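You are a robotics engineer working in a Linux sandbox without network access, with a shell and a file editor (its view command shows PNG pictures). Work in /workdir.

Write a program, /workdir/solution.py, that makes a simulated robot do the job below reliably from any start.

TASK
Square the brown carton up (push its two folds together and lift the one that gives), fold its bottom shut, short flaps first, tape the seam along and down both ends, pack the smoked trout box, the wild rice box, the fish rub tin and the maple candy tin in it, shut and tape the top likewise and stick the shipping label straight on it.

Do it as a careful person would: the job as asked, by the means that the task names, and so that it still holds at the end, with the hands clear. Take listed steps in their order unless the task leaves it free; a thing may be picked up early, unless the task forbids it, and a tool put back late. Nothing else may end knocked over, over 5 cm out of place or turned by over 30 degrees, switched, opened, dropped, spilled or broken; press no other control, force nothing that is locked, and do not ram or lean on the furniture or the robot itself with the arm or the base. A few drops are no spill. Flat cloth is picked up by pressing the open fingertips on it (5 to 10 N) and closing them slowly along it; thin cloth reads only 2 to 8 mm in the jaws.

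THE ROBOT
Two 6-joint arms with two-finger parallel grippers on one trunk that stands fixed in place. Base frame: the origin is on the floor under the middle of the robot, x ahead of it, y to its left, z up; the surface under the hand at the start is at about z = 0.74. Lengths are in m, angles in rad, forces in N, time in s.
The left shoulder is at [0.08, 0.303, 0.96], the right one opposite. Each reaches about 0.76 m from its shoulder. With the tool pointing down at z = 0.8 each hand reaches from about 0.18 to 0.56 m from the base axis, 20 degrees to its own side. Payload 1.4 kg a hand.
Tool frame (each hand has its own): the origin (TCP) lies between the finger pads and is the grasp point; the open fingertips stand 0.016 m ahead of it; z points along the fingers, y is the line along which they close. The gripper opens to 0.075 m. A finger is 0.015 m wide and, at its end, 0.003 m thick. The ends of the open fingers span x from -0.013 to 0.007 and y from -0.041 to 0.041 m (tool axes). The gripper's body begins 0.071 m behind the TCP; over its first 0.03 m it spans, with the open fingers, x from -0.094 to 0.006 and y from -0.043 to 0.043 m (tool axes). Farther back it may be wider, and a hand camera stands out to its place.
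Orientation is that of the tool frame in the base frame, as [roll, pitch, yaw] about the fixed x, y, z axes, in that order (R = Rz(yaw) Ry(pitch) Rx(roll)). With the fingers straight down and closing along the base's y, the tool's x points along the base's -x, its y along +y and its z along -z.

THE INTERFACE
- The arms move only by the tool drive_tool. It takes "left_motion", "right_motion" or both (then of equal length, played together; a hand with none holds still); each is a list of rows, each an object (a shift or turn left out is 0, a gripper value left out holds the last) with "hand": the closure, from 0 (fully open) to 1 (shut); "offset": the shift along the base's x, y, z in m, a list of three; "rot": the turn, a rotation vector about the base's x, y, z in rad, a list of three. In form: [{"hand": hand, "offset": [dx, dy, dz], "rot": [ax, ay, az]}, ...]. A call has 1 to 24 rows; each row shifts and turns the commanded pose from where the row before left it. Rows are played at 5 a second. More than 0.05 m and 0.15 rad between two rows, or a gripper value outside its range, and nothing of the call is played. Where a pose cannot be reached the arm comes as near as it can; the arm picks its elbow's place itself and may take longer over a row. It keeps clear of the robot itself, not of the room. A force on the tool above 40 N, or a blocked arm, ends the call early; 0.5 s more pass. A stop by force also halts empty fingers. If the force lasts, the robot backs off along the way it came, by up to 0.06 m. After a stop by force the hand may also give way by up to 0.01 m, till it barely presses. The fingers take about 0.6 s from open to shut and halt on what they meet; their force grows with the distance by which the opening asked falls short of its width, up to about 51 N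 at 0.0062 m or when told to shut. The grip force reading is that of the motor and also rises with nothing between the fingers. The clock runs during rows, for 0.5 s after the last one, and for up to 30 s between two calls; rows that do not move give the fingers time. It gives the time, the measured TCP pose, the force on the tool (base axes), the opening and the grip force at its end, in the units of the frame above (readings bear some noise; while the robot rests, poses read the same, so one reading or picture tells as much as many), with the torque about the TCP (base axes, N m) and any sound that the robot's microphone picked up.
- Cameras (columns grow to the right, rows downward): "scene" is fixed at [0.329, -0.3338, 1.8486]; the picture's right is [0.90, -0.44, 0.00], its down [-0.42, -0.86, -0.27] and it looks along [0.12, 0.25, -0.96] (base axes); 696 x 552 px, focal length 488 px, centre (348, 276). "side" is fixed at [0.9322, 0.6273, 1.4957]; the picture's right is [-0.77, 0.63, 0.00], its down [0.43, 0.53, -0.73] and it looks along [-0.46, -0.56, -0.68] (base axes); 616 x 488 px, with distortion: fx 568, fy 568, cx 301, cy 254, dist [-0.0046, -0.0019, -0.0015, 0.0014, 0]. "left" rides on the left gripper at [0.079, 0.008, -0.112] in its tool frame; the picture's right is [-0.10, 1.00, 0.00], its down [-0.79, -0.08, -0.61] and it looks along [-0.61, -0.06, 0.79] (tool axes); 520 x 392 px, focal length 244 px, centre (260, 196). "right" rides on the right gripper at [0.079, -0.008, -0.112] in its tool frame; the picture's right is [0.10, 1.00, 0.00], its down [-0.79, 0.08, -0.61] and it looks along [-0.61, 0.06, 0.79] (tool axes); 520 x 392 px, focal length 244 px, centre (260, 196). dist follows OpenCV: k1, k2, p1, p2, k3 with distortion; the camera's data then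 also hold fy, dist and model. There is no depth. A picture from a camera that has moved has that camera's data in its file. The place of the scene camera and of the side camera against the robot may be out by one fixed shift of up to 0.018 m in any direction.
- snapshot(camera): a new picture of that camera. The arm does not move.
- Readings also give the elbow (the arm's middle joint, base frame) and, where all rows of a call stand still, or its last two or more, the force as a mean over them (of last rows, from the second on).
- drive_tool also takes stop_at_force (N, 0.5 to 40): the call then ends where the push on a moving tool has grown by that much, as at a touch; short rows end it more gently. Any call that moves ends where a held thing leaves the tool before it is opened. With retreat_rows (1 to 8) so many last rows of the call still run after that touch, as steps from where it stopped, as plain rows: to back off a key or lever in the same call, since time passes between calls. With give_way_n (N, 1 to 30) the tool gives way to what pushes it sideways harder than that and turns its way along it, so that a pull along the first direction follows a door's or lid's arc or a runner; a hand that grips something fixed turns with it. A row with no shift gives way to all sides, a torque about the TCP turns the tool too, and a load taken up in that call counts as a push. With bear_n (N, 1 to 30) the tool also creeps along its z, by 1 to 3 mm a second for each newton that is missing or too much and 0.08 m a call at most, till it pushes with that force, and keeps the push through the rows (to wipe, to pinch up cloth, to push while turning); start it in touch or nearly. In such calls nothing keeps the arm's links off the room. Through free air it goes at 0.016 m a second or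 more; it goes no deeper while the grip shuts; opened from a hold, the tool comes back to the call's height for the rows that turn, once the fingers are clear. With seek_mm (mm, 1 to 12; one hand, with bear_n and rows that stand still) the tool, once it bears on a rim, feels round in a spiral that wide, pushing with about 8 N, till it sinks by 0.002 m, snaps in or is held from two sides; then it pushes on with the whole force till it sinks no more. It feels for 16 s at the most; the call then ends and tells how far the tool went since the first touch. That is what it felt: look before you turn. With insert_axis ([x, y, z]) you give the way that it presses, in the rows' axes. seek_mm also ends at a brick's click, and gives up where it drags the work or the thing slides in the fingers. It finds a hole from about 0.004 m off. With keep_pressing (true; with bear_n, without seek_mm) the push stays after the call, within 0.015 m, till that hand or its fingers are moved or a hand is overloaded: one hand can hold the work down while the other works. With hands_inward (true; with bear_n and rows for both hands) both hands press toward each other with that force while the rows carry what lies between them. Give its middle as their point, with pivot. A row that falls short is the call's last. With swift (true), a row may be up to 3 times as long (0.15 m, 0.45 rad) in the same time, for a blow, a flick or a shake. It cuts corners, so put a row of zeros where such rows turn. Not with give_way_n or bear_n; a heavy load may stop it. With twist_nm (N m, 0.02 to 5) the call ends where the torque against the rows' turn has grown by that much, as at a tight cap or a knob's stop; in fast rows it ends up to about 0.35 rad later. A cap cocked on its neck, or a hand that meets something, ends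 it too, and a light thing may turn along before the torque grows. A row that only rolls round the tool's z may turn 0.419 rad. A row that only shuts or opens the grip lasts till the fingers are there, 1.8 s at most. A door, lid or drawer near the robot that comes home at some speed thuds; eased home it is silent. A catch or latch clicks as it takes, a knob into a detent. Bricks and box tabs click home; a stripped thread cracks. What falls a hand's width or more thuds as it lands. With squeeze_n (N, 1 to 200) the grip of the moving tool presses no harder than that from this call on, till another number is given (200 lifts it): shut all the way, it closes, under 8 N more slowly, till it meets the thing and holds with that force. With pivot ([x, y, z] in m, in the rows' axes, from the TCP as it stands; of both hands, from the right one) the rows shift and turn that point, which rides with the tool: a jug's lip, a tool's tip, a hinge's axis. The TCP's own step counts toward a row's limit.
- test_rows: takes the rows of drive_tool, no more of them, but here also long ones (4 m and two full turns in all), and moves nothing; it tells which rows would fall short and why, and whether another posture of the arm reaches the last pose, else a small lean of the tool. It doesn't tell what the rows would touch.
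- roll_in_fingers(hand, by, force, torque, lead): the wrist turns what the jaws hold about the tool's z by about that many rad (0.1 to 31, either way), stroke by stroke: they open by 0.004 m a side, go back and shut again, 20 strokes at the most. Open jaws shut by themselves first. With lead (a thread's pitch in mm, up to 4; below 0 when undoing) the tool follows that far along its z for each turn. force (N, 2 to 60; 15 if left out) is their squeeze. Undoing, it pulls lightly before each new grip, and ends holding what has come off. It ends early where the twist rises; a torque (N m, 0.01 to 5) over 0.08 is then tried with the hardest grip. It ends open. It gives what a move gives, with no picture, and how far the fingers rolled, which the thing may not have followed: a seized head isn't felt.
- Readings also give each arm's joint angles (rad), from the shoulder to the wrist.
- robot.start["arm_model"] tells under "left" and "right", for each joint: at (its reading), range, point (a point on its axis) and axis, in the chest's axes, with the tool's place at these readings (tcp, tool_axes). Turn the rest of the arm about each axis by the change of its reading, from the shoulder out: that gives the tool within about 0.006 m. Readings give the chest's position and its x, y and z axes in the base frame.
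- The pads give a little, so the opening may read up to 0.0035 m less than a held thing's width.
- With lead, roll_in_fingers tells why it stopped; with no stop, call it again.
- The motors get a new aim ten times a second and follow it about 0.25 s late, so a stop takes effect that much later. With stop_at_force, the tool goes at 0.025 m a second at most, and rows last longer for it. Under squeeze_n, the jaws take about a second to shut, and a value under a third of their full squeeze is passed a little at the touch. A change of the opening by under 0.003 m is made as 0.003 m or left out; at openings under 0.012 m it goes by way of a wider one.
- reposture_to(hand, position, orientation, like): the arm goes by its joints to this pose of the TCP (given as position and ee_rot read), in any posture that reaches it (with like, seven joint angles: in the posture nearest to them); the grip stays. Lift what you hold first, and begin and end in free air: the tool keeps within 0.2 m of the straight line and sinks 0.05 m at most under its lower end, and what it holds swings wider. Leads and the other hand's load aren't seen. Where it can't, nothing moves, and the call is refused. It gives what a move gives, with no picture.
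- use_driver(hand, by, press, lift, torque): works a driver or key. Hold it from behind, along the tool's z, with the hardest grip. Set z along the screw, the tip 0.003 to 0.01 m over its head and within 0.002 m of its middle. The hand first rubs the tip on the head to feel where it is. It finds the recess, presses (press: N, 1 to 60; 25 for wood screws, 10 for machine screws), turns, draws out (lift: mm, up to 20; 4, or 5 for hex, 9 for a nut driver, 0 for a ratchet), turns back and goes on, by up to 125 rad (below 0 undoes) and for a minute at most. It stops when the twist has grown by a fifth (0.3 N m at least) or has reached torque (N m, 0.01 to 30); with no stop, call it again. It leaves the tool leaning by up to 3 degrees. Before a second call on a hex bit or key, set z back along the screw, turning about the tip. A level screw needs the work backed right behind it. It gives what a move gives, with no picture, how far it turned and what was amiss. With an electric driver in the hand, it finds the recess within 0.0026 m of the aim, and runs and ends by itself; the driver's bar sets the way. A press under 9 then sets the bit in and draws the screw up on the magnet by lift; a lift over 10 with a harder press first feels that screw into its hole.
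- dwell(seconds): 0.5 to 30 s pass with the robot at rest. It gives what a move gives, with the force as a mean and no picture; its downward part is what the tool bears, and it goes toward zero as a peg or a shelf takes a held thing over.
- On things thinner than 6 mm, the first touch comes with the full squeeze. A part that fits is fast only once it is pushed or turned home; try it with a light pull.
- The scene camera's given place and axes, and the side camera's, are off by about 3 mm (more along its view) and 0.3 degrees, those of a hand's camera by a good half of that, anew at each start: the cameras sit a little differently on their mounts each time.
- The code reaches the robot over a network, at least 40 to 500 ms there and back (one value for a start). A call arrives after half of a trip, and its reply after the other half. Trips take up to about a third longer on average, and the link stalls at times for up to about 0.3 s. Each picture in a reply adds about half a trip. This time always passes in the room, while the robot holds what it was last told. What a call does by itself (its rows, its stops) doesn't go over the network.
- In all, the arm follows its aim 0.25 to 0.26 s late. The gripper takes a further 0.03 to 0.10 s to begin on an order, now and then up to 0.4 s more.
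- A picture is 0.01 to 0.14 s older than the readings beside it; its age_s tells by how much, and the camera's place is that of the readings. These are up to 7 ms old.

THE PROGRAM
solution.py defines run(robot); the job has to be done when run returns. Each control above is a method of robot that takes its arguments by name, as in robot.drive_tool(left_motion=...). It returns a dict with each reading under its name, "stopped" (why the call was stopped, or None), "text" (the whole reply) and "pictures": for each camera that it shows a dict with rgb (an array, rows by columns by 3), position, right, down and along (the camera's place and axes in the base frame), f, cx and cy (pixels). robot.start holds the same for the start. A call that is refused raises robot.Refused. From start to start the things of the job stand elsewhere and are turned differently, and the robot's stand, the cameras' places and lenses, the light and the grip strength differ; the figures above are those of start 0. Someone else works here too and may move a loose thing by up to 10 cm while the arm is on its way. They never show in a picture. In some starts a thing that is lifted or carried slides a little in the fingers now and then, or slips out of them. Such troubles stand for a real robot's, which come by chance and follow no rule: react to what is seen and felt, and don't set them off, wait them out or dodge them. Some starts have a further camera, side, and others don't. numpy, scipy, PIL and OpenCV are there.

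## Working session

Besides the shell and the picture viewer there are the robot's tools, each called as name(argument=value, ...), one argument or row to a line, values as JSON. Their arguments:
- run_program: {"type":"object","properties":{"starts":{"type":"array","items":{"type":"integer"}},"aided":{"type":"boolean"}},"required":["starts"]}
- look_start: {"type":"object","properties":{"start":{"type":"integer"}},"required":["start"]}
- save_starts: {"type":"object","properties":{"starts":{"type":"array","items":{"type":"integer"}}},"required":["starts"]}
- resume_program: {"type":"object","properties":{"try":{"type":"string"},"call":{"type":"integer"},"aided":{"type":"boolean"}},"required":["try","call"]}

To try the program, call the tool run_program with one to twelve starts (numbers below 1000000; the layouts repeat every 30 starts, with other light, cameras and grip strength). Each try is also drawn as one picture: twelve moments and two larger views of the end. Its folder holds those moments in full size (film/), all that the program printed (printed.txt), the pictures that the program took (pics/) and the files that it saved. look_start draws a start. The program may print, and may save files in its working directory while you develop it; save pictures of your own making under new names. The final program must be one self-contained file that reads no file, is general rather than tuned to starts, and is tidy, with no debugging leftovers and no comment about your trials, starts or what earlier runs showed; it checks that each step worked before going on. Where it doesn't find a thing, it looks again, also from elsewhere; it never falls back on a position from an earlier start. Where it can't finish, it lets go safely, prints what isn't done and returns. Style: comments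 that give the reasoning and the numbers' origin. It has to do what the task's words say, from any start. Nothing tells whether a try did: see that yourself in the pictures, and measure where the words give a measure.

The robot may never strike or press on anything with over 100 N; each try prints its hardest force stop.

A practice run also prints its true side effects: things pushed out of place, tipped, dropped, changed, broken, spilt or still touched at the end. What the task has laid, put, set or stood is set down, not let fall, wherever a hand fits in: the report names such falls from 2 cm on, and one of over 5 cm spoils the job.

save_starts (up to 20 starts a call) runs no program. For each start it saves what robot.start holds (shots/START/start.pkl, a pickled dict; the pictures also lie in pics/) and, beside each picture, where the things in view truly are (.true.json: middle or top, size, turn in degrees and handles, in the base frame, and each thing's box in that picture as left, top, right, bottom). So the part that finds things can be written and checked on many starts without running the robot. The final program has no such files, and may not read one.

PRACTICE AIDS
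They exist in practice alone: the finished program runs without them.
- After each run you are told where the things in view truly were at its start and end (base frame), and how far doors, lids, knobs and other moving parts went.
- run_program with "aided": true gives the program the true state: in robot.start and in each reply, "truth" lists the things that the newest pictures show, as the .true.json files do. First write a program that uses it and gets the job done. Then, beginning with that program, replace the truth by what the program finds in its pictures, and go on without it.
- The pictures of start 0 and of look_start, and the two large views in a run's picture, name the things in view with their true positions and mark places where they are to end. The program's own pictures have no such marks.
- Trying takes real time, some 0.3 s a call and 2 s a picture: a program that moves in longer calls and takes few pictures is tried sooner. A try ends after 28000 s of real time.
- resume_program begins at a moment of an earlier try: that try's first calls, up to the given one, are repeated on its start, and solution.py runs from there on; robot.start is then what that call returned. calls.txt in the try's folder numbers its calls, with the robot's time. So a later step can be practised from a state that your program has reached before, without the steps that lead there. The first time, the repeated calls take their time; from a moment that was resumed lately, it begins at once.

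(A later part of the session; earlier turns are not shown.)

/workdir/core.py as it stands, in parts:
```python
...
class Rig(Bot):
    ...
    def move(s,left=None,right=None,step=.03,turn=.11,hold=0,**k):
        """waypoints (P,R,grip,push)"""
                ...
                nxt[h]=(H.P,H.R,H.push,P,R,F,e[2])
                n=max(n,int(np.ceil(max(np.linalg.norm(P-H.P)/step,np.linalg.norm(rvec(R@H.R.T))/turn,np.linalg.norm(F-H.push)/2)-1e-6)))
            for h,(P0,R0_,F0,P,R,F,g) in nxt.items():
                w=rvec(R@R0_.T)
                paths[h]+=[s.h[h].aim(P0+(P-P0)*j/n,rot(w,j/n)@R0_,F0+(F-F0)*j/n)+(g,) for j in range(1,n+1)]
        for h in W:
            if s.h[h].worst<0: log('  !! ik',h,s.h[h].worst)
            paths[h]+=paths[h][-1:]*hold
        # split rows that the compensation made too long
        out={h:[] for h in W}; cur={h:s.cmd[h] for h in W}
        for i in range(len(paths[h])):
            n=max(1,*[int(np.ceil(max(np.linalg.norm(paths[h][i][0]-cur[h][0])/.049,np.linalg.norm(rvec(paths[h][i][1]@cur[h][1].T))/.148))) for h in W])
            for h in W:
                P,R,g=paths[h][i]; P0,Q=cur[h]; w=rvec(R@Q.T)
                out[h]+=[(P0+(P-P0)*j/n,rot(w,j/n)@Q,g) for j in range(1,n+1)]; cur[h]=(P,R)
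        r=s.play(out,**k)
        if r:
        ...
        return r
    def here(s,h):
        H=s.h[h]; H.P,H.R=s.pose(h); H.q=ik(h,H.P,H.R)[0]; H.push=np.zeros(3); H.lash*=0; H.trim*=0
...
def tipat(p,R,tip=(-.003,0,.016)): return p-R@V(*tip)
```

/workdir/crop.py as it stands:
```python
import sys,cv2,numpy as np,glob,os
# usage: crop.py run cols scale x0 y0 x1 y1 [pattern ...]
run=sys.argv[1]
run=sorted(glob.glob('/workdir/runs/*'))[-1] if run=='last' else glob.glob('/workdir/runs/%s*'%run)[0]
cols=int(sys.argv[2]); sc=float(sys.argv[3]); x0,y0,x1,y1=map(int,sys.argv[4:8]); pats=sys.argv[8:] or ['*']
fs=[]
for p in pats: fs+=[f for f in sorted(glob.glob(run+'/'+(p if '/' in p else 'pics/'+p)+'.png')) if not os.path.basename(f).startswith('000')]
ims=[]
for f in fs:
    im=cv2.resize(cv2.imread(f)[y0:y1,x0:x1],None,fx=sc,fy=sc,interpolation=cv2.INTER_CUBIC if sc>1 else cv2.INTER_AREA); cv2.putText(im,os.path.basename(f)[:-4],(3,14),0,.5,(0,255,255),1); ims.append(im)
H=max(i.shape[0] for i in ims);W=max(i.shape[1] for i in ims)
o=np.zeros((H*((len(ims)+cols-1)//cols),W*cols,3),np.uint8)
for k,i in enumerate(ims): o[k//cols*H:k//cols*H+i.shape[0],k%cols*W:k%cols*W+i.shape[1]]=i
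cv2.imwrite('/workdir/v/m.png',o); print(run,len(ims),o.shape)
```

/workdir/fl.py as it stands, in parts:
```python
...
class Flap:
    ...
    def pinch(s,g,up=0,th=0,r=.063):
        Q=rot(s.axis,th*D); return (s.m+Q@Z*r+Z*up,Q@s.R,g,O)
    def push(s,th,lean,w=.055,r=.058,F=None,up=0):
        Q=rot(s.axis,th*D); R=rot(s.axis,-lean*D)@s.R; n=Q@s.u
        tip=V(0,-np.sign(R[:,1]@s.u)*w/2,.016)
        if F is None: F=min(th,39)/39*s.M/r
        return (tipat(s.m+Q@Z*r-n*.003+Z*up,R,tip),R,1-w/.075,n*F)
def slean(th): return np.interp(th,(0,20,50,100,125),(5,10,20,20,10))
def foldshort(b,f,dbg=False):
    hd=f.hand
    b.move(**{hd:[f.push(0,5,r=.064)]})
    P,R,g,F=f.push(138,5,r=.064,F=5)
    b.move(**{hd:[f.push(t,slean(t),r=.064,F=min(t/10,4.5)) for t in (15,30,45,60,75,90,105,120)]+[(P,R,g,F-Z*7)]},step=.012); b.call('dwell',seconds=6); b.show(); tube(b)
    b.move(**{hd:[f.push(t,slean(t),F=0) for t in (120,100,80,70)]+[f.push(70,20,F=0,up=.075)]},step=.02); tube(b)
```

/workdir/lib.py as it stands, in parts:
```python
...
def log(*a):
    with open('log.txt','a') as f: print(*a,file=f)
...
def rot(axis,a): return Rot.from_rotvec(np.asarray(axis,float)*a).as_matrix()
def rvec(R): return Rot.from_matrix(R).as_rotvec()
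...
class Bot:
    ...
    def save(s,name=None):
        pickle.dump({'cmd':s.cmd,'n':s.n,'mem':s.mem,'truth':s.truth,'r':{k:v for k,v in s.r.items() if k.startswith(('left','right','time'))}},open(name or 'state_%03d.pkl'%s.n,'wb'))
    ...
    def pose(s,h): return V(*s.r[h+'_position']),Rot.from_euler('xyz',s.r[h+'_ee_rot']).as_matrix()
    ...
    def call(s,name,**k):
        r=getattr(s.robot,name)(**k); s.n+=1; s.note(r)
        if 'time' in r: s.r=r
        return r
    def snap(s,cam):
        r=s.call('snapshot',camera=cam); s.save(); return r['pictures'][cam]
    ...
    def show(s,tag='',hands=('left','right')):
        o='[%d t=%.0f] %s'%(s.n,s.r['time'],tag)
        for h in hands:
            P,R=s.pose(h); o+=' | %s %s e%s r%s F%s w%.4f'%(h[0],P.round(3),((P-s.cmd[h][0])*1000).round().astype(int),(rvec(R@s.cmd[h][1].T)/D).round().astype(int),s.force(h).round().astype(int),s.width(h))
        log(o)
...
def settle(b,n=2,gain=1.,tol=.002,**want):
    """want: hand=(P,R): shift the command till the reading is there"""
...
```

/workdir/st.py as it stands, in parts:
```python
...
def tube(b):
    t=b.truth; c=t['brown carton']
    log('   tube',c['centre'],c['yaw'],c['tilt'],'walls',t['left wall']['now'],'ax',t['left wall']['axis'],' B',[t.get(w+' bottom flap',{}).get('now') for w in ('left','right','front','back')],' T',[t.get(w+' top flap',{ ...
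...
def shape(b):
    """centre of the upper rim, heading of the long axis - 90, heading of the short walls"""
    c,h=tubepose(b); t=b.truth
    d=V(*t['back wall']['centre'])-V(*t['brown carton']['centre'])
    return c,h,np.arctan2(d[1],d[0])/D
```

resume_program(
  try="030_start0",
  call=49,
  aided=true,
)

```text
start 0: the program ran to its end; ended at 134 s after 20 calls; force stops 0; side effects: post carton back bottom is still touched; post carton front bottom is still touched; picture: runs/037_start0/film.png
truly, at the start (base frame, m): brown carton middle [0.484, 0.089, 0.742], turned -100.0 degrees; smoked trout box middle [0.32, 0.256, 0.754], turned 103.0 degrees; brown carton inside top [0.441, 0.097, 0.823], turned -100.0 degrees; wild rice box middle [0.38, 0.427, 0.758], turned 137.0 degrees; fish rub tin middle [0.491, 0.428, 0.759], turned 173.0 degrees; maple candy tin middle [0.535, 0.306, 0.759], turned -6.0 degrees; shipping label middle [0.385, -0.496, 0.815], turned -65.0 degrees; brown carton back bottom flap middle [0.366, -0.052, 0.751], turned to 0.0 degrees (shut 90.0, open 0.0); brown carton back wall middle [0.456, -0.068, 0.751], turned to 178.0 degrees (shut 90.0, open 0.0); brown carton front bottom flap middle [0.395, 0.105, 0.742], turned to 0.0 degrees (shut 90.0, open 0.0); brown carton left bottom flap middle [0.404, 0.134, 0.748], turned to 0.0 degrees (shut 90.0, open 0.0); brown carton left wall middle [0.49, 0.119, 0.748], turned to 2.0 degrees (shut 90.0, open 0.0); brown carton back top flap middle [0.546, -0.084, 0.751], turned to 0.0 degrees (shut 90.0, open 0.0); brown carton front top flap middle [0.574, 0.073, 0.742], turned to 0.0 degrees (shut 90.0, open 0.0); brown carton left top flap middle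 [0.576, 0.104, 0.748], turned to 0.0 degrees (shut 90.0, open 0.0); blue tape gun middle [0.51, -0.295, 0.769], turned -8.0 degrees
truly, at the end (base frame, m): brown carton middle [0.312, 0.045, 0.871], turned -92.0 degrees; smoked trout box middle [0.32, 0.256, 0.754], turned 103.0 degrees; brown carton inside top [0.393, 0.042, 0.916], turned -92.0 degrees; wild rice box middle [0.38, 0.427, 0.758], turned 137.0 degrees; fish rub tin middle [0.491, 0.428, 0.759], turned 173.0 degrees; maple candy tin middle [0.535, 0.306, 0.759], turned -6.0 degrees; shipping label middle [0.385, -0.496, 0.815], turned -65.0 degrees; brown carton front bottom flap middle [0.312, 0.045, 0.962], turned to 1.4 degrees (shut 90.0, open 0.0); brown carton back bottom flap middle [0.466, 0.04, 0.962], turned to 12.7 degrees (shut 90.0, open 0.0); brown carton right bottom flap middle [0.391, -0.029, 0.925], turned to 80.2 degrees (shut 90.0, open 0.0); brown carton left bottom flap middle [0.396, 0.114, 0.926], turned to 79.1 degrees (shut 90.0, open 0.0); brown carton back wall middle [0.475, 0.04, 0.871], turned to 89.9 degrees (shut 90.0, open 0.0); brown carton right wall middle [0.39, -0.069, 0.871], turned to 90.1 degrees (shut 90.0, open 0.0); brown carton left wall middle [0.397, 0.154, 0.871], turned to 90.1 degrees (shut 90.0, open 0.0); brown carton right top flap middle [0.39, -0.069, 0.784], turned to -0.0 degrees (shut 90.0, open 0.0); brown carton back top flap middle [0.476, 0.04, 0.78], turned to -0.9 degrees (shut 90.0, open 0.0)
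truly, parts that move: brown carton back bottom flap turns from 90 (shut) to 0 (open) degrees: 0 at the start, -0.4 to 14.3 on the way, 12.7 at the end; brown carton back wall turns from 90 (shut) to 0 (open) degrees: 178 at the start, 89.9 to 178 on the way, 89.9 at the end; brown carton front bottom flap turns from 90 (shut) to 0 (open) degrees: 0 at the start, -4.4 to 1.4 on the way, 1.4 at the end; brown carton left bottom flap turns from 90 (shut) to 0 (open) degrees: 0 at the start, 0 to 132.7 on the way, 79.1 at the end; brown carton left wall turns from 90 (shut) to 0 (open) degrees: 2 at the start, 2 to 90.1 on the way, 90.1 at the end; brown carton back top flap turns from 90 (shut) to 0 (open) degrees: 0 at the start, -0.9 to 0.6 on the way, -0.9 at the end; brown carton front top flap turns from 90 (shut) to 0 (open) degrees: 0 at the start, 0 to 2.5 on the way, 1.7 at the end; brown carton left top flap turns from 90 (shut) to 0 (open) degrees: 0 at the start, 0 to 0 on the way, 0 at the end
```

```bash
cd /workdir; ./last 170 | sed 's/ax \[[^]]*\]//; s/  T \[.*//'; python3 crop.py last 3 1.5 130 40 460 380 '*side'
```

```text
/workdir/runs/037_start0
[53 t=95]  | l [0.403 0.093 0.898] e[-10  10   8] r[1 3 0] F[ 1 -1 16] w0.0545 | r [ 0.416 -0.076  0.982] e[ 0 -3  1] r[0 0 0] F[2 1 3] w0.0026
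   tube [0.331, 0.044, 0.871] -89.0 90 walls 89.4   B [132.7, -5.7, -4.4, -0.4]
   tube [0.332, 0.044, 0.871] -89.0 90 walls 89.5   B [79.2, -5.6, -1.3, -0.4]
[60 t=119]  | l [0.33  0.103 0.985] e[-2 -1  0] r[ 0  0 -1] F[ 2 -1  2] w0.0026 | r [ 0.404 -0.004  0.899] e[ -8 -10   8] r[0 2 0] F[ 2  1 15] w0.0551
   tube [0.331, 0.044, 0.871] -89.0 90 walls 87.3   B [79.1, 134.4, -2.1, -0.4]
   tube [0.331, 0.044, 0.871] -89.0 90 walls 87.6   B [79.1, 80.3, -2.1, -0.4]
[65 t=130] 15 | l [0.331 0.103 0.985] e[0 0 0] r[ 0  0 -1] F[-1  1  0] w0.0026 | r [ 0.453 -0.019  0.988] e[ 1 -2  1] r[ 0  0 -1] F[ 4 -1  2] w0.0557
   tube [0.33, 0.044, 0.871] -90.0 90 walls 89.2   B [79.1, 80.3, -1.4, 10.2]
[66 t=131] 30 | l [0.328 0.104 0.985] e[-4  1  0] r[ 0  1 -1] F[-2  1  1] w0.0026 | r [ 0.44  -0.02   0.987] e[ 2 -3  3] r[ 0 -1  0] F[ 0 -3  1] w0.0560
   tube [0.325, 0.044, 0.871] -91.0 90 walls 89.8   B [79.1, 80.3, -0.5, 14.1]
[67 t=132] 45 | l [0.323 0.104 0.985] e[-8  1 -1] r[ 0  2 -2] F[-2 -1  0] w0.0026 | r [ 0.434 -0.02   0.983] e[ 7 -3  6] r[-1 -2 -1] F[ 4 -1  5] w0.0560
   tube [0.318, 0.045, 0.871] -91.0 90 walls 89.8   B [79.1, 80.2, 0.4, 14.3]
[69 t=134] 60 | l [0.318 0.104 0.985] e[-14   1   0] r[ 0  3 -2] F[0 0 2] w0.0026 | r [ 0.433 -0.019  0.971] e[15 -2  3] r[-1 -4  0] F[ 3 -1  4] w0.0560
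   tube [0.312, 0.045, 0.871] -92.0 90 walls 90.1   B [79.1, 80.2, 1.4, 12.7]
/workdir/runs/037_start0 2 (510, 1485, 3)
```

```bash
cd /workdir
cat > solution.py <<'E'
import sys; sys.path.insert(0,'/workdir')
from fl import *
def run(robot):
  try:
    b=Rig(robot,'/workdir/runs/037_start0/state_061.pkl')
    c,h,_=shape(b)
    f=Flap(c,h,'right','right',pitch=12)
    def sq(th,F=0,r=.064,up=0):
        w=min(.075,r*np.sin(th*D)+.009); R=f.R
        return (tipat(f.m+f.u*(w/2-.006)+Z*(r*np.cos(th*D)+.003+up),R,V(0,0,.016)),R,1-w/.075,-Z*F)
    b.move(right=[sq(80,up=.08),sq(80,up=.01)]); b.settle('right')
    for th in (100,120,135,145,155,165):
        b.move(right=[sq(th,3)],step=.012,hold=2); b.show(th,['right']); tube(b)
    b.snap('side')
    b.call('dwell',seconds=6); tube(b)
    b.move(right=[sq(t) for t in (150,135,120,100,80)]+[sq(80,up=.04)],step=.015); tube(b)
  except Exception:
    import traceback; log(traceback.format_exc()[-300:])
E
```

```text
(no output)
```

resume_program(
  try="037_start0",
  call=61,
  aided=true,
)

```text
start 0: the program ran to its end; ended at 147 s after 12 calls; force stops 0; side effects: post carton front bottom is still touched; picture: runs/038_start0/film.png
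truly, at the start (base frame, m): brown carton middle [0.484, 0.089, 0.742], turned -100.0 degrees; smoked trout box middle [0.32, 0.256, 0.754], turned 103.0 degrees; brown carton inside top [0.441, 0.097, 0.823], turned -100.0 degrees; wild rice box middle [0.38, 0.427, 0.758], turned 137.0 degrees; fish rub tin middle [0.491, 0.428, 0.759], turned 173.0 degrees; maple candy tin middle [0.535, 0.306, 0.759], turned -6.0 degrees; shipping label middle [0.385, -0.496, 0.815], turned -65.0 degrees; brown carton back bottom flap middle [0.366, -0.052, 0.751], turned to 0.0 degrees (shut 90.0, open 0.0); brown carton back wall middle [0.456, -0.068, 0.751], turned to 178.0 degrees (shut 90.0, open 0.0); brown carton front bottom flap middle [0.395, 0.105, 0.742], turned to 0.0 degrees (shut 90.0, open 0.0); brown carton left bottom flap middle [0.404, 0.134, 0.748], turned to 0.0 degrees (shut 90.0, open 0.0); brown carton left wall middle [0.49, 0.119, 0.748], turned to 2.0 degrees (shut 90.0, open 0.0); brown carton back top flap middle [0.546, -0.084, 0.751], turned to 0.0 degrees (shut 90.0, open 0.0); brown carton front top flap middle [0.574, 0.073, 0.742], turned to 0.0 degrees (shut 90.0, open 0.0); brown carton left top flap middle [0.576, 0.104, 0.748], turned to 0.0 degrees (shut 90.0, open 0.0); blue tape gun middle [0.51, -0.295, 0.769], turned -8.0 degrees
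truly, at the end (base frame, m): brown carton middle [0.334, 0.044, 0.872], turned -89.0 degrees; smoked trout box middle [0.32, 0.256, 0.754], turned 103.0 degrees; brown carton inside top [0.415, 0.046, 0.916], turned -89.0 degrees; wild rice box middle [0.38, 0.427, 0.758], turned 137.0 degrees; fish rub tin middle [0.491, 0.428, 0.759], turned 173.0 degrees; maple candy tin middle [0.535, 0.306, 0.759], turned -6.0 degrees; shipping label middle [0.385, -0.496, 0.815], turned -65.0 degrees; brown carton front bottom flap middle [0.332, 0.044, 0.963], turned to -2.4 degrees (shut 90.0, open 0.0); brown carton right bottom flap middle [0.418, -0.028, 0.925], turned to 80.3 degrees (shut 90.0, open 0.0); brown carton left bottom flap middle [0.413, 0.116, 0.926], turned to 79.0 degrees (shut 90.0, open 0.0); brown carton back bottom flap middle [0.498, 0.044, 0.963], turned to -0.4 degrees (shut 90.0, open 0.0); brown carton right wall middle [0.418, -0.068, 0.871], turned to 88.6 degrees (shut 90.0, open 0.0); brown carton left wall middle [0.414, 0.156, 0.872], turned to 88.6 degrees (shut 90.0, open 0.0); brown carton back wall middle [0.497, 0.044, 0.872], turned to 91.4 degrees (shut 90.0, open 0.0); brown carton right top flap middle [0.418, -0.068, 0.784], turned to -0.0 degrees (shut 90.0, open 0.0); brown carton left top flap middle [0.414, 0.156, 0.784], turned to 0.0 degrees (shut 90.0, open 0.0)
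truly, parts that move: brown carton back bottom flap turns from 90 (shut) to 0 (open) degrees: 0 at the start, -0.4 to 0 on the way, -0.4 at the end; brown carton back wall turns from 90 (shut) to 0 (open) degrees: 178 at the start, 89.9 to 178 on the way, 91.4 at the end; brown carton front bottom flap turns from 90 (shut) to 0 (open) degrees: 0 at the start, -4.4 to 0 on the way, -2.4 at the end; brown carton left bottom flap turns from 90 (shut) to 0 (open) degrees: 0 at the start, 0 to 132.7 on the way, 79 at the end; brown carton left wall turns from 90 (shut) to 0 (open) degrees: 2 at the start, 2 to 90.1 on the way, 88.6 at the end; brown carton back top flap turns from 90 (shut) to 0 (open) degrees: 0 at the start, 0 to 6.3 on the way, 6.3 at the end; brown carton front top flap turns from 90 (shut) to 0 (open) degrees: 0 at the start, -2.9 to 2.5 on the way, -2.9 at the end; brown carton left top flap turns from 90 (shut) to 0 (open) degrees: 0 at the start, 0 to 0 on the way, 0 at the end
```

```bash
cd /workdir; ./last 170 | sed 's/ax \[[^]]*\]//; s/  T \[.*//'
```

```text
/workdir/runs/038_start0
  !! ik right -0.2737486327489198
  !ik right (np.float64(-0.2420000000001432), 4) [ 0.6254  0.9217 -1.3226  1.5228 -0.1303  0.6035]
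[65 t=129] 100 | r [ 0.411 -0.039  0.935] e[1 0 9] r[ 1 -1  0] F[2 2 6] w0.0725
   tube [0.331, 0.044, 0.871] -89.0 90 walls 87.6   B [79.1, 91.0, -2.1, -0.4]
[66 t=131] 120 | r [ 0.412 -0.041  0.934] e[ 1  1 29] r[ 1 -3  0] F[ 2  2 13] w0.0644
   tube [0.331, 0.044, 0.871] -89.0 90 walls 88.2   B [79.1, 90.4, -2.2, -0.4]
[67 t=132] 135 | r [ 0.413 -0.045  0.933] e[ 3  2 41] r[ 1 -4  0] F[-1  2 17] w0.0545
   tube [0.333, 0.044, 0.872] -89.0 90 walls 88.7   B [79.1, 90.9, -2.6, -0.4]
[68 t=134] 145 | r [ 0.415 -0.049  0.933] e[ 4  3 48] r[ 2 -5  1] F[-2  1 19] w0.0455
   tube [0.334, 0.044, 0.872] -89.0 90 walls 88.9   B [79.1, 90.8, -2.9, -0.4]
[69 t=135] 155 | r [ 0.416 -0.053  0.932] e[ 6  4 53] r[ 2 -5  0] F[-2  1 20] w0.0365
   tube [0.336, 0.044, 0.872] -89.0 90 walls 88.8   B [79.1, 91.1, -3.1, -0.4]
[70 t=137] 165 | r [ 0.419 -0.058  0.931] e[ 8  4 56] r[ 3 -6  1] F[-3 -2 22] w0.0255
   tube [0.337, 0.045, 0.872] -88.0 90 walls 88.4   B [79.1, 92.4, -3.3, -0.4]
   tube [0.338, 0.045, 0.871] -88.0 90 walls 88.2   B [79.1, 92.3, -3.4, -0.4]
   tube [0.334, 0.044, 0.872] -89.0 90 walls 88.6   B [79.0, 80.3, -2.4, -0.4]
```

```bash
cd /workdir; sed -i 's/r=.064,up=0/r=.061,up=0/; s/np.sin(th\*D)+.009/np.sin(th*D)+np.interp(th,(100,135),(.014,.009))/; s/(w\/2-.006)/(w\/2-np.interp(th,(100,135),(.014,.008)))/; s/sq(80,up=.08)/sq(80,up=.05)/' solution.py
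```

```text
(no output)
```

resume_program(
  try="037_start0",
  call=61,
  aided=true,
)

```text
start 0: the program ran to its end; ended at 133 s after 6 calls; force stops 0; side effects: post carton right is still touched; post carton right bottom is still touched; post carton front bottom is still touched; picture: runs/039_start0/film.png
truly, at the start (base frame, m): brown carton middle [0.484, 0.089, 0.742], turned -100.0 degrees; smoked trout box middle [0.32, 0.256, 0.754], turned 103.0 degrees; brown carton inside top [0.441, 0.097, 0.823], turned -100.0 degrees; wild rice box middle [0.38, 0.427, 0.758], turned 137.0 degrees; fish rub tin middle [0.491, 0.428, 0.759], turned 173.0 degrees; maple candy tin middle [0.535, 0.306, 0.759], turned -6.0 degrees; shipping label middle [0.385, -0.496, 0.815], turned -65.0 degrees; brown carton back bottom flap middle [0.366, -0.052, 0.751], turned to 0.0 degrees (shut 90.0, open 0.0); brown carton back wall middle [0.456, -0.068, 0.751], turned to 178.0 degrees (shut 90.0, open 0.0); brown carton front bottom flap middle [0.395, 0.105, 0.742], turned to 0.0 degrees (shut 90.0, open 0.0); brown carton left bottom flap middle [0.404, 0.134, 0.748], turned to 0.0 degrees (shut 90.0, open 0.0); brown carton left wall middle [0.49, 0.119, 0.748], turned to 2.0 degrees (shut 90.0, open 0.0); brown carton back top flap middle [0.546, -0.084, 0.751], turned to 0.0 degrees (shut 90.0, open 0.0); brown carton front top flap middle [0.574, 0.073, 0.742], turned to 0.0 degrees (shut 90.0, open 0.0); brown carton left top flap middle [0.576, 0.104, 0.748], turned to 0.0 degrees (shut 90.0, open 0.0); blue tape gun middle [0.51, -0.295, 0.769], turned -8.0 degrees
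truly, at the end (base frame, m): brown carton middle [0.331, 0.044, 0.871], turned -89.0 degrees; smoked trout box middle [0.32, 0.256, 0.754], turned 103.0 degrees; brown carton inside top [0.413, 0.045, 0.916], turned -89.0 degrees; wild rice box middle [0.38, 0.427, 0.758], turned 137.0 degrees; fish rub tin middle [0.491, 0.428, 0.759], turned 173.0 degrees; maple candy tin middle [0.535, 0.306, 0.759], turned -6.0 degrees; shipping label middle [0.385, -0.496, 0.815], turned -65.0 degrees; brown carton right bottom flap middle [0.412, -0.034, 0.891], turned to 131.7 degrees (shut 90.0, open 0.0); brown carton right wall middle [0.414, -0.064, 0.871], turned to 92.3 degrees (shut 90.0, open 0.0); brown carton front bottom flap middle [0.33, 0.044, 0.963], turned to -2.1 degrees (shut 90.0, open 0.0); brown carton left bottom flap middle [0.414, 0.12, 0.926], turned to 79.0 degrees (shut 90.0, open 0.0); brown carton right top flap middle [0.414, -0.064, 0.784], turned to -0.0 degrees (shut 90.0, open 0.0); brown carton back wall middle [0.495, 0.052, 0.872], turned to 87.7 degrees (shut 90.0, open 0.0); brown carton back bottom flap middle [0.495, 0.052, 0.963], turned to -0.4 degrees (shut 90.0, open 0.0); brown carton left wall middle [0.412, 0.16, 0.872], turned to 92.3 degrees (shut 90.0, open 0.0); brown carton front top flap middle [0.332, 0.044, 0.78], turned to 1.2 degrees (shut 90.0, open 0.0)
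truly, parts that move: brown carton back bottom flap turns from 90 (shut) to 0 (open) degrees: 0 at the start, -0.4 to 0 on the way, -0.4 at the end; brown carton back wall turns from 90 (shut) to 0 (open) degrees: 178 at the start, 87.7 to 178 on the way, 87.7 at the end; brown carton front bottom flap turns from 90 (shut) to 0 (open) degrees: 0 at the start, -2.1 to 0 on the way, -2.1 at the end; brown carton left bottom flap turns from 90 (shut) to 0 (open) degrees: 0 at the start, 0 to 79.1 on the way, 79 at the end; brown carton left wall turns from 90 (shut) to 0 (open) degrees: 2 at the start, 2 to 92.3 on the way, 92.3 at the end; brown carton back top flap turns from 90 (shut) to 0 (open) degrees: 0 at the start, 0 to 0 on the way, 0 at the end; brown carton front top flap turns from 90 (shut) to 0 (open) degrees: 0 at the start, 0 to 1.7 on the way, 1.2 at the end; brown carton left top flap turns from 90 (shut) to 0 (open) degrees: 0 at the start, 0 to 0 on the way, 0 at the end
```

```bash
cd /workdir; ./last 170 | sed 's/ax \[[^]]*\]//; s/  T \[.*//'
```

```text
/workdir/runs/039_start0
[64 t=128] 100 | r [ 0.41  -0.046  0.926] e[-1  0  0] r[0 0 0] F[2 3 3] w0.0745
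   tube [0.331, 0.044, 0.871] -89.0 90 walls 87.6   B [79.1, 98.6, -2.1, -0.4]
[65 t=129] 120 | r [ 0.41  -0.048  0.907] e[-1 -1  0] r[0 0 0] F[2 2 2] w0.0644
   tube [0.331, 0.044, 0.871] -89.0 90 walls 88.1   B [79.1, 117.2, -2.1, -0.4]
[66 t=131] 135 | r [ 0.41  -0.048  0.899] e[0 2 5] r[0 0 0] F[0 1 3] w0.0522
   tube [0.331, 0.044, 0.871] -89.0 90 walls 90.6   B [79.0, 127.5, -2.1, -0.4]
  >> ['stopped in row 3 (right hand): the held thing left the tool; the commanded pose is now the measured one']
  STOP stopped in row 3 (right hand): the held thing left the tool; the commanded pose is now the measured one
(right=[sq(th,3)],step=.012,hold=2); b.show(th,['right']); tube(b)
    ~~~~~~^^^^^^^^^^^^^^^^^^^^^^^^^^^^^^^^^^^
  File "/workdir/core.py", line 52, in move
    if not k.get('stop_at_force'): raise Exception('stopped')
                                   ^^^^^^^^^^^^^^^^^^^^^^^^^^
Exception: stopped
```

```bash
cd /workdir; python3 - <<'E'
s=open('core.py').read()
i=s.index("        # split rows"); j=s.index("        if r:\n")
s=s[:i]+"        r=s.rows(paths,**k)\n"+s[j:]
s=s.replace("    def here(s,h):",'''    def rows(s,paths,keep=False,**k):
        import re
        todo=[{h:p[i] for h,p in paths.items()} for i in range(len(next(iter(paths.values()))))]
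        while todo:
            args={h+'_motion':[] for h in paths}; cur=dict(s.cmd); used=[]; i=0
            while i<len(todo) and len(used)<24:
                n=max(1,*[int(np.ceil(max(np.linalg.norm(P-cur[h][0])/.049,np.linalg.norm(rvec(R@cur[h][1].T))/.148))) for h,(P,R,g) in todo[i].items()])
                for h,(P,R,g) in todo[i].items():
                    d=(P-cur[h][0])/n; w=rvec(R@cur[h][1].T)/n; row={'offset':d.tolist(),'rot':w.tolist()}
                    if g is not None: row['hand']=float(g)
                    args[h+'_motion'].append(row); cur[h]=(cur[h][0]+d,rot(w,1)@cur[h][1])
                used.append(i); i+=n==1
            r=s.call('drive_tool',**args,**k); s.cmd=cur
            extra=[l for l in r['text'].split('\\n') if not l.startswith(('time','left_','right_','chest','stops so far','left joints','right joints'))]
            if extra: log('  >>',extra)
            if r['stopped'] or 'out of reach' in r['text']:
                for h in paths: s.cmd[h]=s.pose(h)
                if r['stopped'] and 'held thing left' in r['stopped'] and not keep:
                    i=used[int(re.search(r'row (\\d+)',r['stopped']).group(1))-1]
                else: s.save(); return r['stopped'] or 'short'
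            todo=todo[i:]; s.save()
    def here(s,h):''')
open('core.py','w').write(s)
E
```

```text
(no output)
```

resume_program(
  try="037_start0",
  call=61,
  aided=true,
)

```text
start 0: the program ran to its end; ended at 148 s after 13 calls; force stops 0; side effects: post carton front bottom is still touched; picture: runs/040_start0/film.png
truly, at the start (base frame, m): brown carton middle [0.484, 0.089, 0.742], turned -100.0 degrees; smoked trout box middle [0.32, 0.256, 0.754], turned 103.0 degrees; brown carton inside top [0.441, 0.097, 0.823], turned -100.0 degrees; wild rice box middle [0.38, 0.427, 0.758], turned 137.0 degrees; fish rub tin middle [0.491, 0.428, 0.759], turned 173.0 degrees; maple candy tin middle [0.535, 0.306, 0.759], turned -6.0 degrees; shipping label middle [0.385, -0.496, 0.815], turned -65.0 degrees; brown carton back bottom flap middle [0.366, -0.052, 0.751], turned to 0.0 degrees (shut 90.0, open 0.0); brown carton back wall middle [0.456, -0.068, 0.751], turned to 178.0 degrees (shut 90.0, open 0.0); brown carton front bottom flap middle [0.395, 0.105, 0.742], turned to 0.0 degrees (shut 90.0, open 0.0); brown carton left bottom flap middle [0.404, 0.134, 0.748], turned to 0.0 degrees (shut 90.0, open 0.0); brown carton left wall middle [0.49, 0.119, 0.748], turned to 2.0 degrees (shut 90.0, open 0.0); brown carton back top flap middle [0.546, -0.084, 0.751], turned to 0.0 degrees (shut 90.0, open 0.0); brown carton front top flap middle [0.574, 0.073, 0.742], turned to 0.0 degrees (shut 90.0, open 0.0); brown carton left top flap middle [0.576, 0.104, 0.748], turned to 0.0 degrees (shut 90.0, open 0.0); blue tape gun middle [0.51, -0.295, 0.769], turned -8.0 degrees
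truly, at the end (base frame, m): brown carton middle [0.33, 0.044, 0.872], turned -89.0 degrees; smoked trout box middle [0.32, 0.256, 0.754], turned 103.0 degrees; brown carton inside top [0.412, 0.046, 0.916], turned -89.0 degrees; wild rice box middle [0.38, 0.427, 0.758], turned 137.0 degrees; fish rub tin middle [0.491, 0.428, 0.759], turned 173.0 degrees; maple candy tin middle [0.535, 0.306, 0.759], turned -6.0 degrees; shipping label middle [0.385, -0.496, 0.815], turned -65.0 degrees; brown carton front bottom flap middle [0.329, 0.045, 0.963], turned to -1.6 degrees (shut 90.0, open 0.0); brown carton right bottom flap middle [0.415, -0.031, 0.904], turned to 110.4 degrees (shut 90.0, open 0.0); brown carton left bottom flap middle [0.409, 0.114, 0.926], turned to 79.0 degrees (shut 90.0, open 0.0); brown carton right wall middle [0.414, -0.069, 0.872], turned to 87.4 degrees (shut 90.0, open 0.0); brown carton back bottom flap middle [0.495, 0.041, 0.963], turned to -2.3 degrees (shut 90.0, open 0.0); brown carton left wall middle [0.41, 0.154, 0.871], turned to 87.4 degrees (shut 90.0, open 0.0); brown carton back wall middle [0.493, 0.041, 0.872], turned to 92.6 degrees (shut 90.0, open 0.0); brown carton right top flap middle [0.414, -0.069, 0.784], turned to -0.0 degrees (shut 90.0, open 0.0); brown carton front top flap middle [0.33, 0.044, 0.78], turned to 0.9 degrees (shut 90.0, open 0.0)
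truly, parts that move: brown carton back bottom flap turns from 90 (shut) to 0 (open) degrees: 0 at the start, -2.4 to 0 on the way, -2.3 at the end; brown carton back wall turns from 90 (shut) to 0 (open) degrees: 178 at the start, 87.4 to 178 on the way, 92.6 at the end; brown carton front bottom flap turns from 90 (shut) to 0 (open) degrees: 0 at the start, -2.1 to 0 on the way, -1.6 at the end; brown carton left bottom flap turns from 90 (shut) to 0 (open) degrees: 0 at the start, 0 to 79.1 on the way, 79 at the end; brown carton left wall turns from 90 (shut) to 0 (open) degrees: 2 at the start, 2 to 92.6 on the way, 87.4 at the end; brown carton back top flap turns from 90 (shut) to 0 (open) degrees: 0 at the start, 0 to 0 on the way, 0 at the end; brown carton front top flap turns from 90 (shut) to 0 (open) degrees: 0 at the start, 0 to 1.7 on the way, 0.9 at the end; brown carton left top flap turns from 90 (shut) to 0 (open) degrees: 0 at the start, 0 to 0 on the way, 0 at the end
```

```bash
cd /workdir; ./last 170 | sed 's/ax \[[^]]*\]//; s/  T \[.*//' | tail -n +7
```

```text
   tube [0.331, 0.044, 0.871] -89.0 90 walls 90.4   B [79.1, 125.5, -2.1, -0.4]
[68 t=133] 145 | r [ 0.412 -0.048  0.9  ] e[ 2  7 13] r[ 1 -1  0] F[2 4 8] w0.0441
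   tube [0.331, 0.044, 0.871] -89.0 90 walls 92.4   B [79.0, 130.0, -2.0, -1.0]
  >> ['stopped in row 3 (right hand): the held thing left the tool; the commanded pose is now the measured one']
[70 t=136] 155 | r [ 0.412 -0.052  0.899] e[ 2  7 17] r[ 2 -1 -1] F[ 4  4 13] w0.0345
   tube [0.33, 0.044, 0.871] -89.0 90 walls 92.6   B [79.0, 138.0, -1.8, -2.4]
[71 t=137] 165 | r [ 0.414 -0.059  0.889] e[ 3  5 10] r[ 2 -1  0] F[1 1 4] w0.0249
   tube [0.33, 0.044, 0.871] -89.0 90 walls 90.5   B [79.0, 154.5, -1.6, -2.4]
   tube [0.33, 0.044, 0.871] -89.0 90 walls 90.5   B [79.0, 154.7, -1.6, -2.3]
   tube [0.33, 0.044, 0.872] -89.0 90 walls 87.4   B [79.0, 110.5, -1.6, -2.3]
```

```bash
cd /workdir
python3 - <<'E'
s=open('fl.py').read()
i=s.index('def foldshort')
s=s[:i]+'''def foldshort(b,f,dbg=False):
    hd=f.hand; P,R=b.pose(hd)
    b.move(**{hd:[f.push(0,5,r=.062)]})
    path=((15,10,.062,1.5),(30,14,.062,2.5),(45,18,.062,3),(60,20,.062,3),(75,20,.062,3),(90,20,.06,3),(105,18,.058,3.5),(120,12,.056,4),(135,8,.054,5),(147,5,.053,6),(157,3,.052,6.5))
    b.move(**{hd:[f.push(t,ln,r=r,F=F) for t,ln,r,F in path]},step=.012); b.call('dwell',seconds=6); b.show(); tube(b)
    b.move(**{hd:[f.push(t,ln,r=.056,F=0) for t,ln in ((140,5),(120,10),(100,15),(80,15))]+[f.push(80,15,F=0,up=.085)]},step=.02); tube(b)
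def recal(b,f):
    """hinge from the pinch reading"""
    P,R=b.pose(f.hand); f.m=f.m+f.u*((P-f.m)@f.u)
'''
open('fl.py','w').write(s)
s=open('runs/037_start0/solution.py').read()
s=s.replace("    b.move(right=[R.pinch(1,th=-6)])\n","    recal(b,L); recal(b,R); b.move(right=[R.pinch(1,th=-6)])\n")
open('solution.py','w').write(s)
E
```

```text
(no output)
```

resume_program(
  try="030_start0",
  call=49,
  aided=true,
)

```text
start 0: the program ran to its end; ended at 134 s after 20 calls; force stops 0; side effects: post carton back bottom is still touched; post carton front bottom is still touched; picture: runs/041_start0/film.png
truly, at the start (base frame, m): brown carton middle [0.484, 0.089, 0.742], turned -100.0 degrees; smoked trout box middle [0.32, 0.256, 0.754], turned 103.0 degrees; brown carton inside top [0.441, 0.097, 0.823], turned -100.0 degrees; wild rice box middle [0.38, 0.427, 0.758], turned 137.0 degrees; fish rub tin middle [0.491, 0.428, 0.759], turned 173.0 degrees; maple candy tin middle [0.535, 0.306, 0.759], turned -6.0 degrees; shipping label middle [0.385, -0.496, 0.815], turned -65.0 degrees; brown carton back bottom flap middle [0.366, -0.052, 0.751], turned to 0.0 degrees (shut 90.0, open 0.0); brown carton back wall middle [0.456, -0.068, 0.751], turned to 178.0 degrees (shut 90.0, open 0.0); brown carton front bottom flap middle [0.395, 0.105, 0.742], turned to 0.0 degrees (shut 90.0, open 0.0); brown carton left bottom flap middle [0.404, 0.134, 0.748], turned to 0.0 degrees (shut 90.0, open 0.0); brown carton left wall middle [0.49, 0.119, 0.748], turned to 2.0 degrees (shut 90.0, open 0.0); brown carton back top flap middle [0.546, -0.084, 0.751], turned to 0.0 degrees (shut 90.0, open 0.0); brown carton front top flap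 middle [0.574, 0.073, 0.742], turned to 0.0 degrees (shut 90.0, open 0.0); brown carton left top flap middle [0.576, 0.104, 0.748], turned to 0.0 degrees (shut 90.0, open 0.0); blue tape gun middle [0.51, -0.295, 0.769], turned -8.0 degrees
truly, at the end (base frame, m): brown carton middle [0.311, 0.042, 0.871], turned -93.0 degrees; smoked trout box middle [0.32, 0.256, 0.754], turned 103.0 degrees; brown carton inside top [0.392, 0.038, 0.916], turned -93.0 degrees; wild rice box middle [0.38, 0.427, 0.758], turned 137.0 degrees; fish rub tin middle [0.491, 0.428, 0.759], turned 173.0 degrees; maple candy tin middle [0.535, 0.306, 0.759], turned -6.0 degrees; shipping label middle [0.385, -0.496, 0.815], turned -65.0 degrees; brown carton front bottom flap middle [0.311, 0.042, 0.962], turned to 1.2 degrees (shut 90.0, open 0.0); brown carton back bottom flap middle [0.464, 0.033, 0.962], turned to 13.2 degrees (shut 90.0, open 0.0); brown carton right bottom flap middle [0.389, -0.034, 0.923], turned to 82.0 degrees (shut 90.0, open 0.0); brown carton left bottom flap middle [0.396, 0.109, 0.926], turned to 78.9 degrees (shut 90.0, open 0.0); brown carton back wall middle [0.474, 0.032, 0.871], turned to 90.5 degrees (shut 90.0, open 0.0); brown carton right wall middle [0.387, -0.075, 0.871], turned to 89.5 degrees (shut 90.0, open 0.0); brown carton left wall middle [0.399, 0.149, 0.871], turned to 89.5 degrees (shut 90.0, open 0.0); brown carton right top flap middle [0.387, -0.075, 0.784], turned to -0.0 degrees (shut 90.0, open 0.0); brown carton back top flap middle [0.475, 0.032, 0.78], turned to -0.6 degrees (shut 90.0, open 0.0)
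truly, parts that move: brown carton back bottom flap turns from 90 (shut) to 0 (open) degrees: 0 at the start, -0.4 to 15.5 on the way, 13.2 at the end; brown carton back wall turns from 90 (shut) to 0 (open) degrees: 178 at the start, 88.9 to 178 on the way, 90.5 at the end; brown carton front bottom flap turns from 90 (shut) to 0 (open) degrees: 0 at the start, -2.4 to 1.2 on the way, 1.2 at the end; brown carton left bottom flap turns from 90 (shut) to 0 (open) degrees: 0 at the start, -0.2 to 132.2 on the way, 78.9 at the end; brown carton left wall turns from 90 (shut) to 0 (open) degrees: 2 at the start, 2 to 91.1 on the way, 89.5 at the end; brown carton back top flap turns from 90 (shut) to 0 (open) degrees: 0 at the start, -0.6 to 1 on the way, -0.6 at the end; brown carton front top flap turns from 90 (shut) to 0 (open) degrees: 0 at the start, 0 to 0.9 on the way, 0.7 at the end; brown carton left top flap turns from 90 (shut) to 0 (open) degrees: 0 at the start, 0 to 0 on the way, 0 at the end
```

```bash
cd /workdir; ./last 170 | sed 's/ax \[[^]]*\]//; s/  T \[.*//'; python3 crop.py last 2 1.5 130 40 460 380 '*side'
```

```text
/workdir/runs/041_start0
[53 t=95]  | l [0.415 0.106 0.903] e[ 2 -3 15] r[-2 -1  1] F[ 0 -6 11] w0.0542 | r [ 0.416 -0.073  0.983] e[0 3 2] r[2 0 0] F[2 2 2] w0.0026
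   tube [0.331, 0.047, 0.872] -89.0 90 walls 90.5   B [132.2, -8.0, -0.1, -0.4]
   tube [0.331, 0.045, 0.872] -89.0 90 walls 90.1   B [79.0, -6.6, 0.6, -0.4]
[60 t=118]  | l [0.331 0.1   0.986] e[ 0 -5  1] r[ 0  0 -1] F[ 2 -3  1] w0.0026 | r [ 0.408 -0.023  0.903] e[-3 -3 15] r[ 1  0 -1] F[ 1  5 11] w0.0551
   tube [0.33, 0.039, 0.871] -91.0 90 walls 87.2   B [78.9, 137.2, -2.4, -0.4]
   tube [0.331, 0.04, 0.871] -91.0 90 walls 87.6   B [78.9, 82.1, -2.4, -0.4]
[65 t=129] 15 | l [0.33  0.101 0.986] e[-1 -4  1] r[ 0  0 -1] F[ 1 -2  3] w0.0026 | r [ 0.449 -0.027  0.99 ] e[-1 -3  2] r[ 0  0 -1] F[ 5 -1  2] w0.0557
   tube [0.328, 0.04, 0.871] -91.0 89 walls 88.8   B [78.8, 82.1, -1.0, 10.3]
[66 t=130] 30 | l [0.329 0.101 0.986] e[-3 -4  1] r[ 0  0 -2] F[-3  0  1] w0.0026 | r [ 0.437 -0.028  0.988] e[ 1 -4  2] r[-1  0 -1] F[ 4 -2  3] w0.0560
   tube [0.323, 0.04, 0.871] -92.0 90 walls 89.8   B [78.8, 82.1, -1.0, 14.2]
[67 t=132] 45 | l [0.324 0.102 0.986] e[-8 -3  1] r[ 0  1 -2] F[-3  0 -1] w0.0026 | r [ 0.431 -0.028  0.984] e[ 6 -4  5] r[-1 -2 -1] F[ 3 -2  4] w0.0560
   tube [0.318, 0.041, 0.871] -93.0 90 walls 89.5   B [78.9, 82.1, -0.2, 15.5]
[69 t=134] 60 | l [0.318 0.103 0.986] e[-13  -2   1] r[ 0  2 -3] F[ 1 -2  3] w0.0026 | r [ 0.43  -0.026  0.972] e[14 -3  3] r[-1 -4 -1] F[ 4 -2  5] w0.0560
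   tube [0.311, 0.042, 0.871] -93.0 90 walls 89.5   B [78.9, 82.0, 1.2, 13.2]
/workdir/runs/041_start0 2 (510, 990, 3)
```

```bash
cd /workdir; python3 crop.py 032 2 2.5 130 40 400 300 '*side'; cat search3.py | head -40
```

```text
/workdir/runs/032_start0 4 (1300, 1350, 3)
from lib import *
import itertools,sys
PTS=np.array([[.125,.03,-.095],[.125,-.03,-.095],[.125,0,-.15],[-.094,.043,-.071],[-.094,-.043,-.071],[0.006,.043,-.071],[0.006,-.043,-.071],[-.08,.035,-.17],[-.08,-.035,-.17],[-.01,.035,-.17],[-.01,-.035,-.17],[-.044,0,-.21]])
def graspR(flip,al,ga): return rot(X,-ga*D)@rot(Y,-al*D)@down(flip)   # ga>0: hand on the gun's +y side; al>0: from behind
def tool(roller,G,Rt,s): return roller+G@(V(s,0,0)-ROLLER),G@Rt
def clear(P,R):
    p=PTS@R.T+P
    if p[:,2].min()<.76: return False
    if ((p[:,0]<.17)&(p[:,2]<.91)).any() or (p[:,0]<.10).any(): return False
    if ((p[:,0]>.62+.36*(p[:,2]-.74))&(p[:,2]<1.02)&(abs(p[:,1])<.25)).any(): return False
    return True
if __name__=='__main__':
  hand=sys.argv[1]; res=[]
  for flip,al,ga in itertools.product((0,180),(-25,0,25,45),(-40,-20,0,20,40)):
    Rt=graspR(flip,al,ga); s=.02
    if (PTS@Rt.T)[:,2].min()<-.02: continue
    best=[]
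    for psi in range(0,360,15):
        m=hv(psi)
        for cx,cy in itertools.product((.36,.42,.48),(-.14,-.06,.02,.10,.18)):
            out=[]
            for top in (.845,.928):
                c=V(cx,cy,top)
                keys=[(c+m*.122-Z*.04,(5,)),(c-m*.122-Z*.04,(95,110)),(c-m*.11+Z*.012,(85,70)),(c+Z*.012,(70,50,30)),(c+m*.11+Z*.012,(30,10))]
                ms=[]
                for p,ths in keys:
                    b=-1
                    for th in ths:
                        P,R=tool(p,gunR(m,th),Rt,s)
                        if clear(P,R): b=max(b,ik(hand,P,R)[1])
                    ms.append(b)
                    if b<0: break
                out.append((min(ms),np.round(ms,2).tolist()))
                if b<0: break
            if len(out)==2 and min(o[0] for o in out)>0: best.append((round(min(o[0] for o in out),2),psi,cx,cy))
    best.sort(reverse=True)
    if best:
        pick=[yw for yw in range(-180,180,15) if ik(hand,V(.40,.3*SIDE[hand],.769),rot(Z,yw*D)@Rt)[1]>.05]
        print(hand,flip,al,ga,'n',len(best),[tuple(map(float,b)) for b in best[:2]],'psi',sorted({b[1] for b in best}),'pickyaw',[y for y in pick if abs(y)<=90])
```

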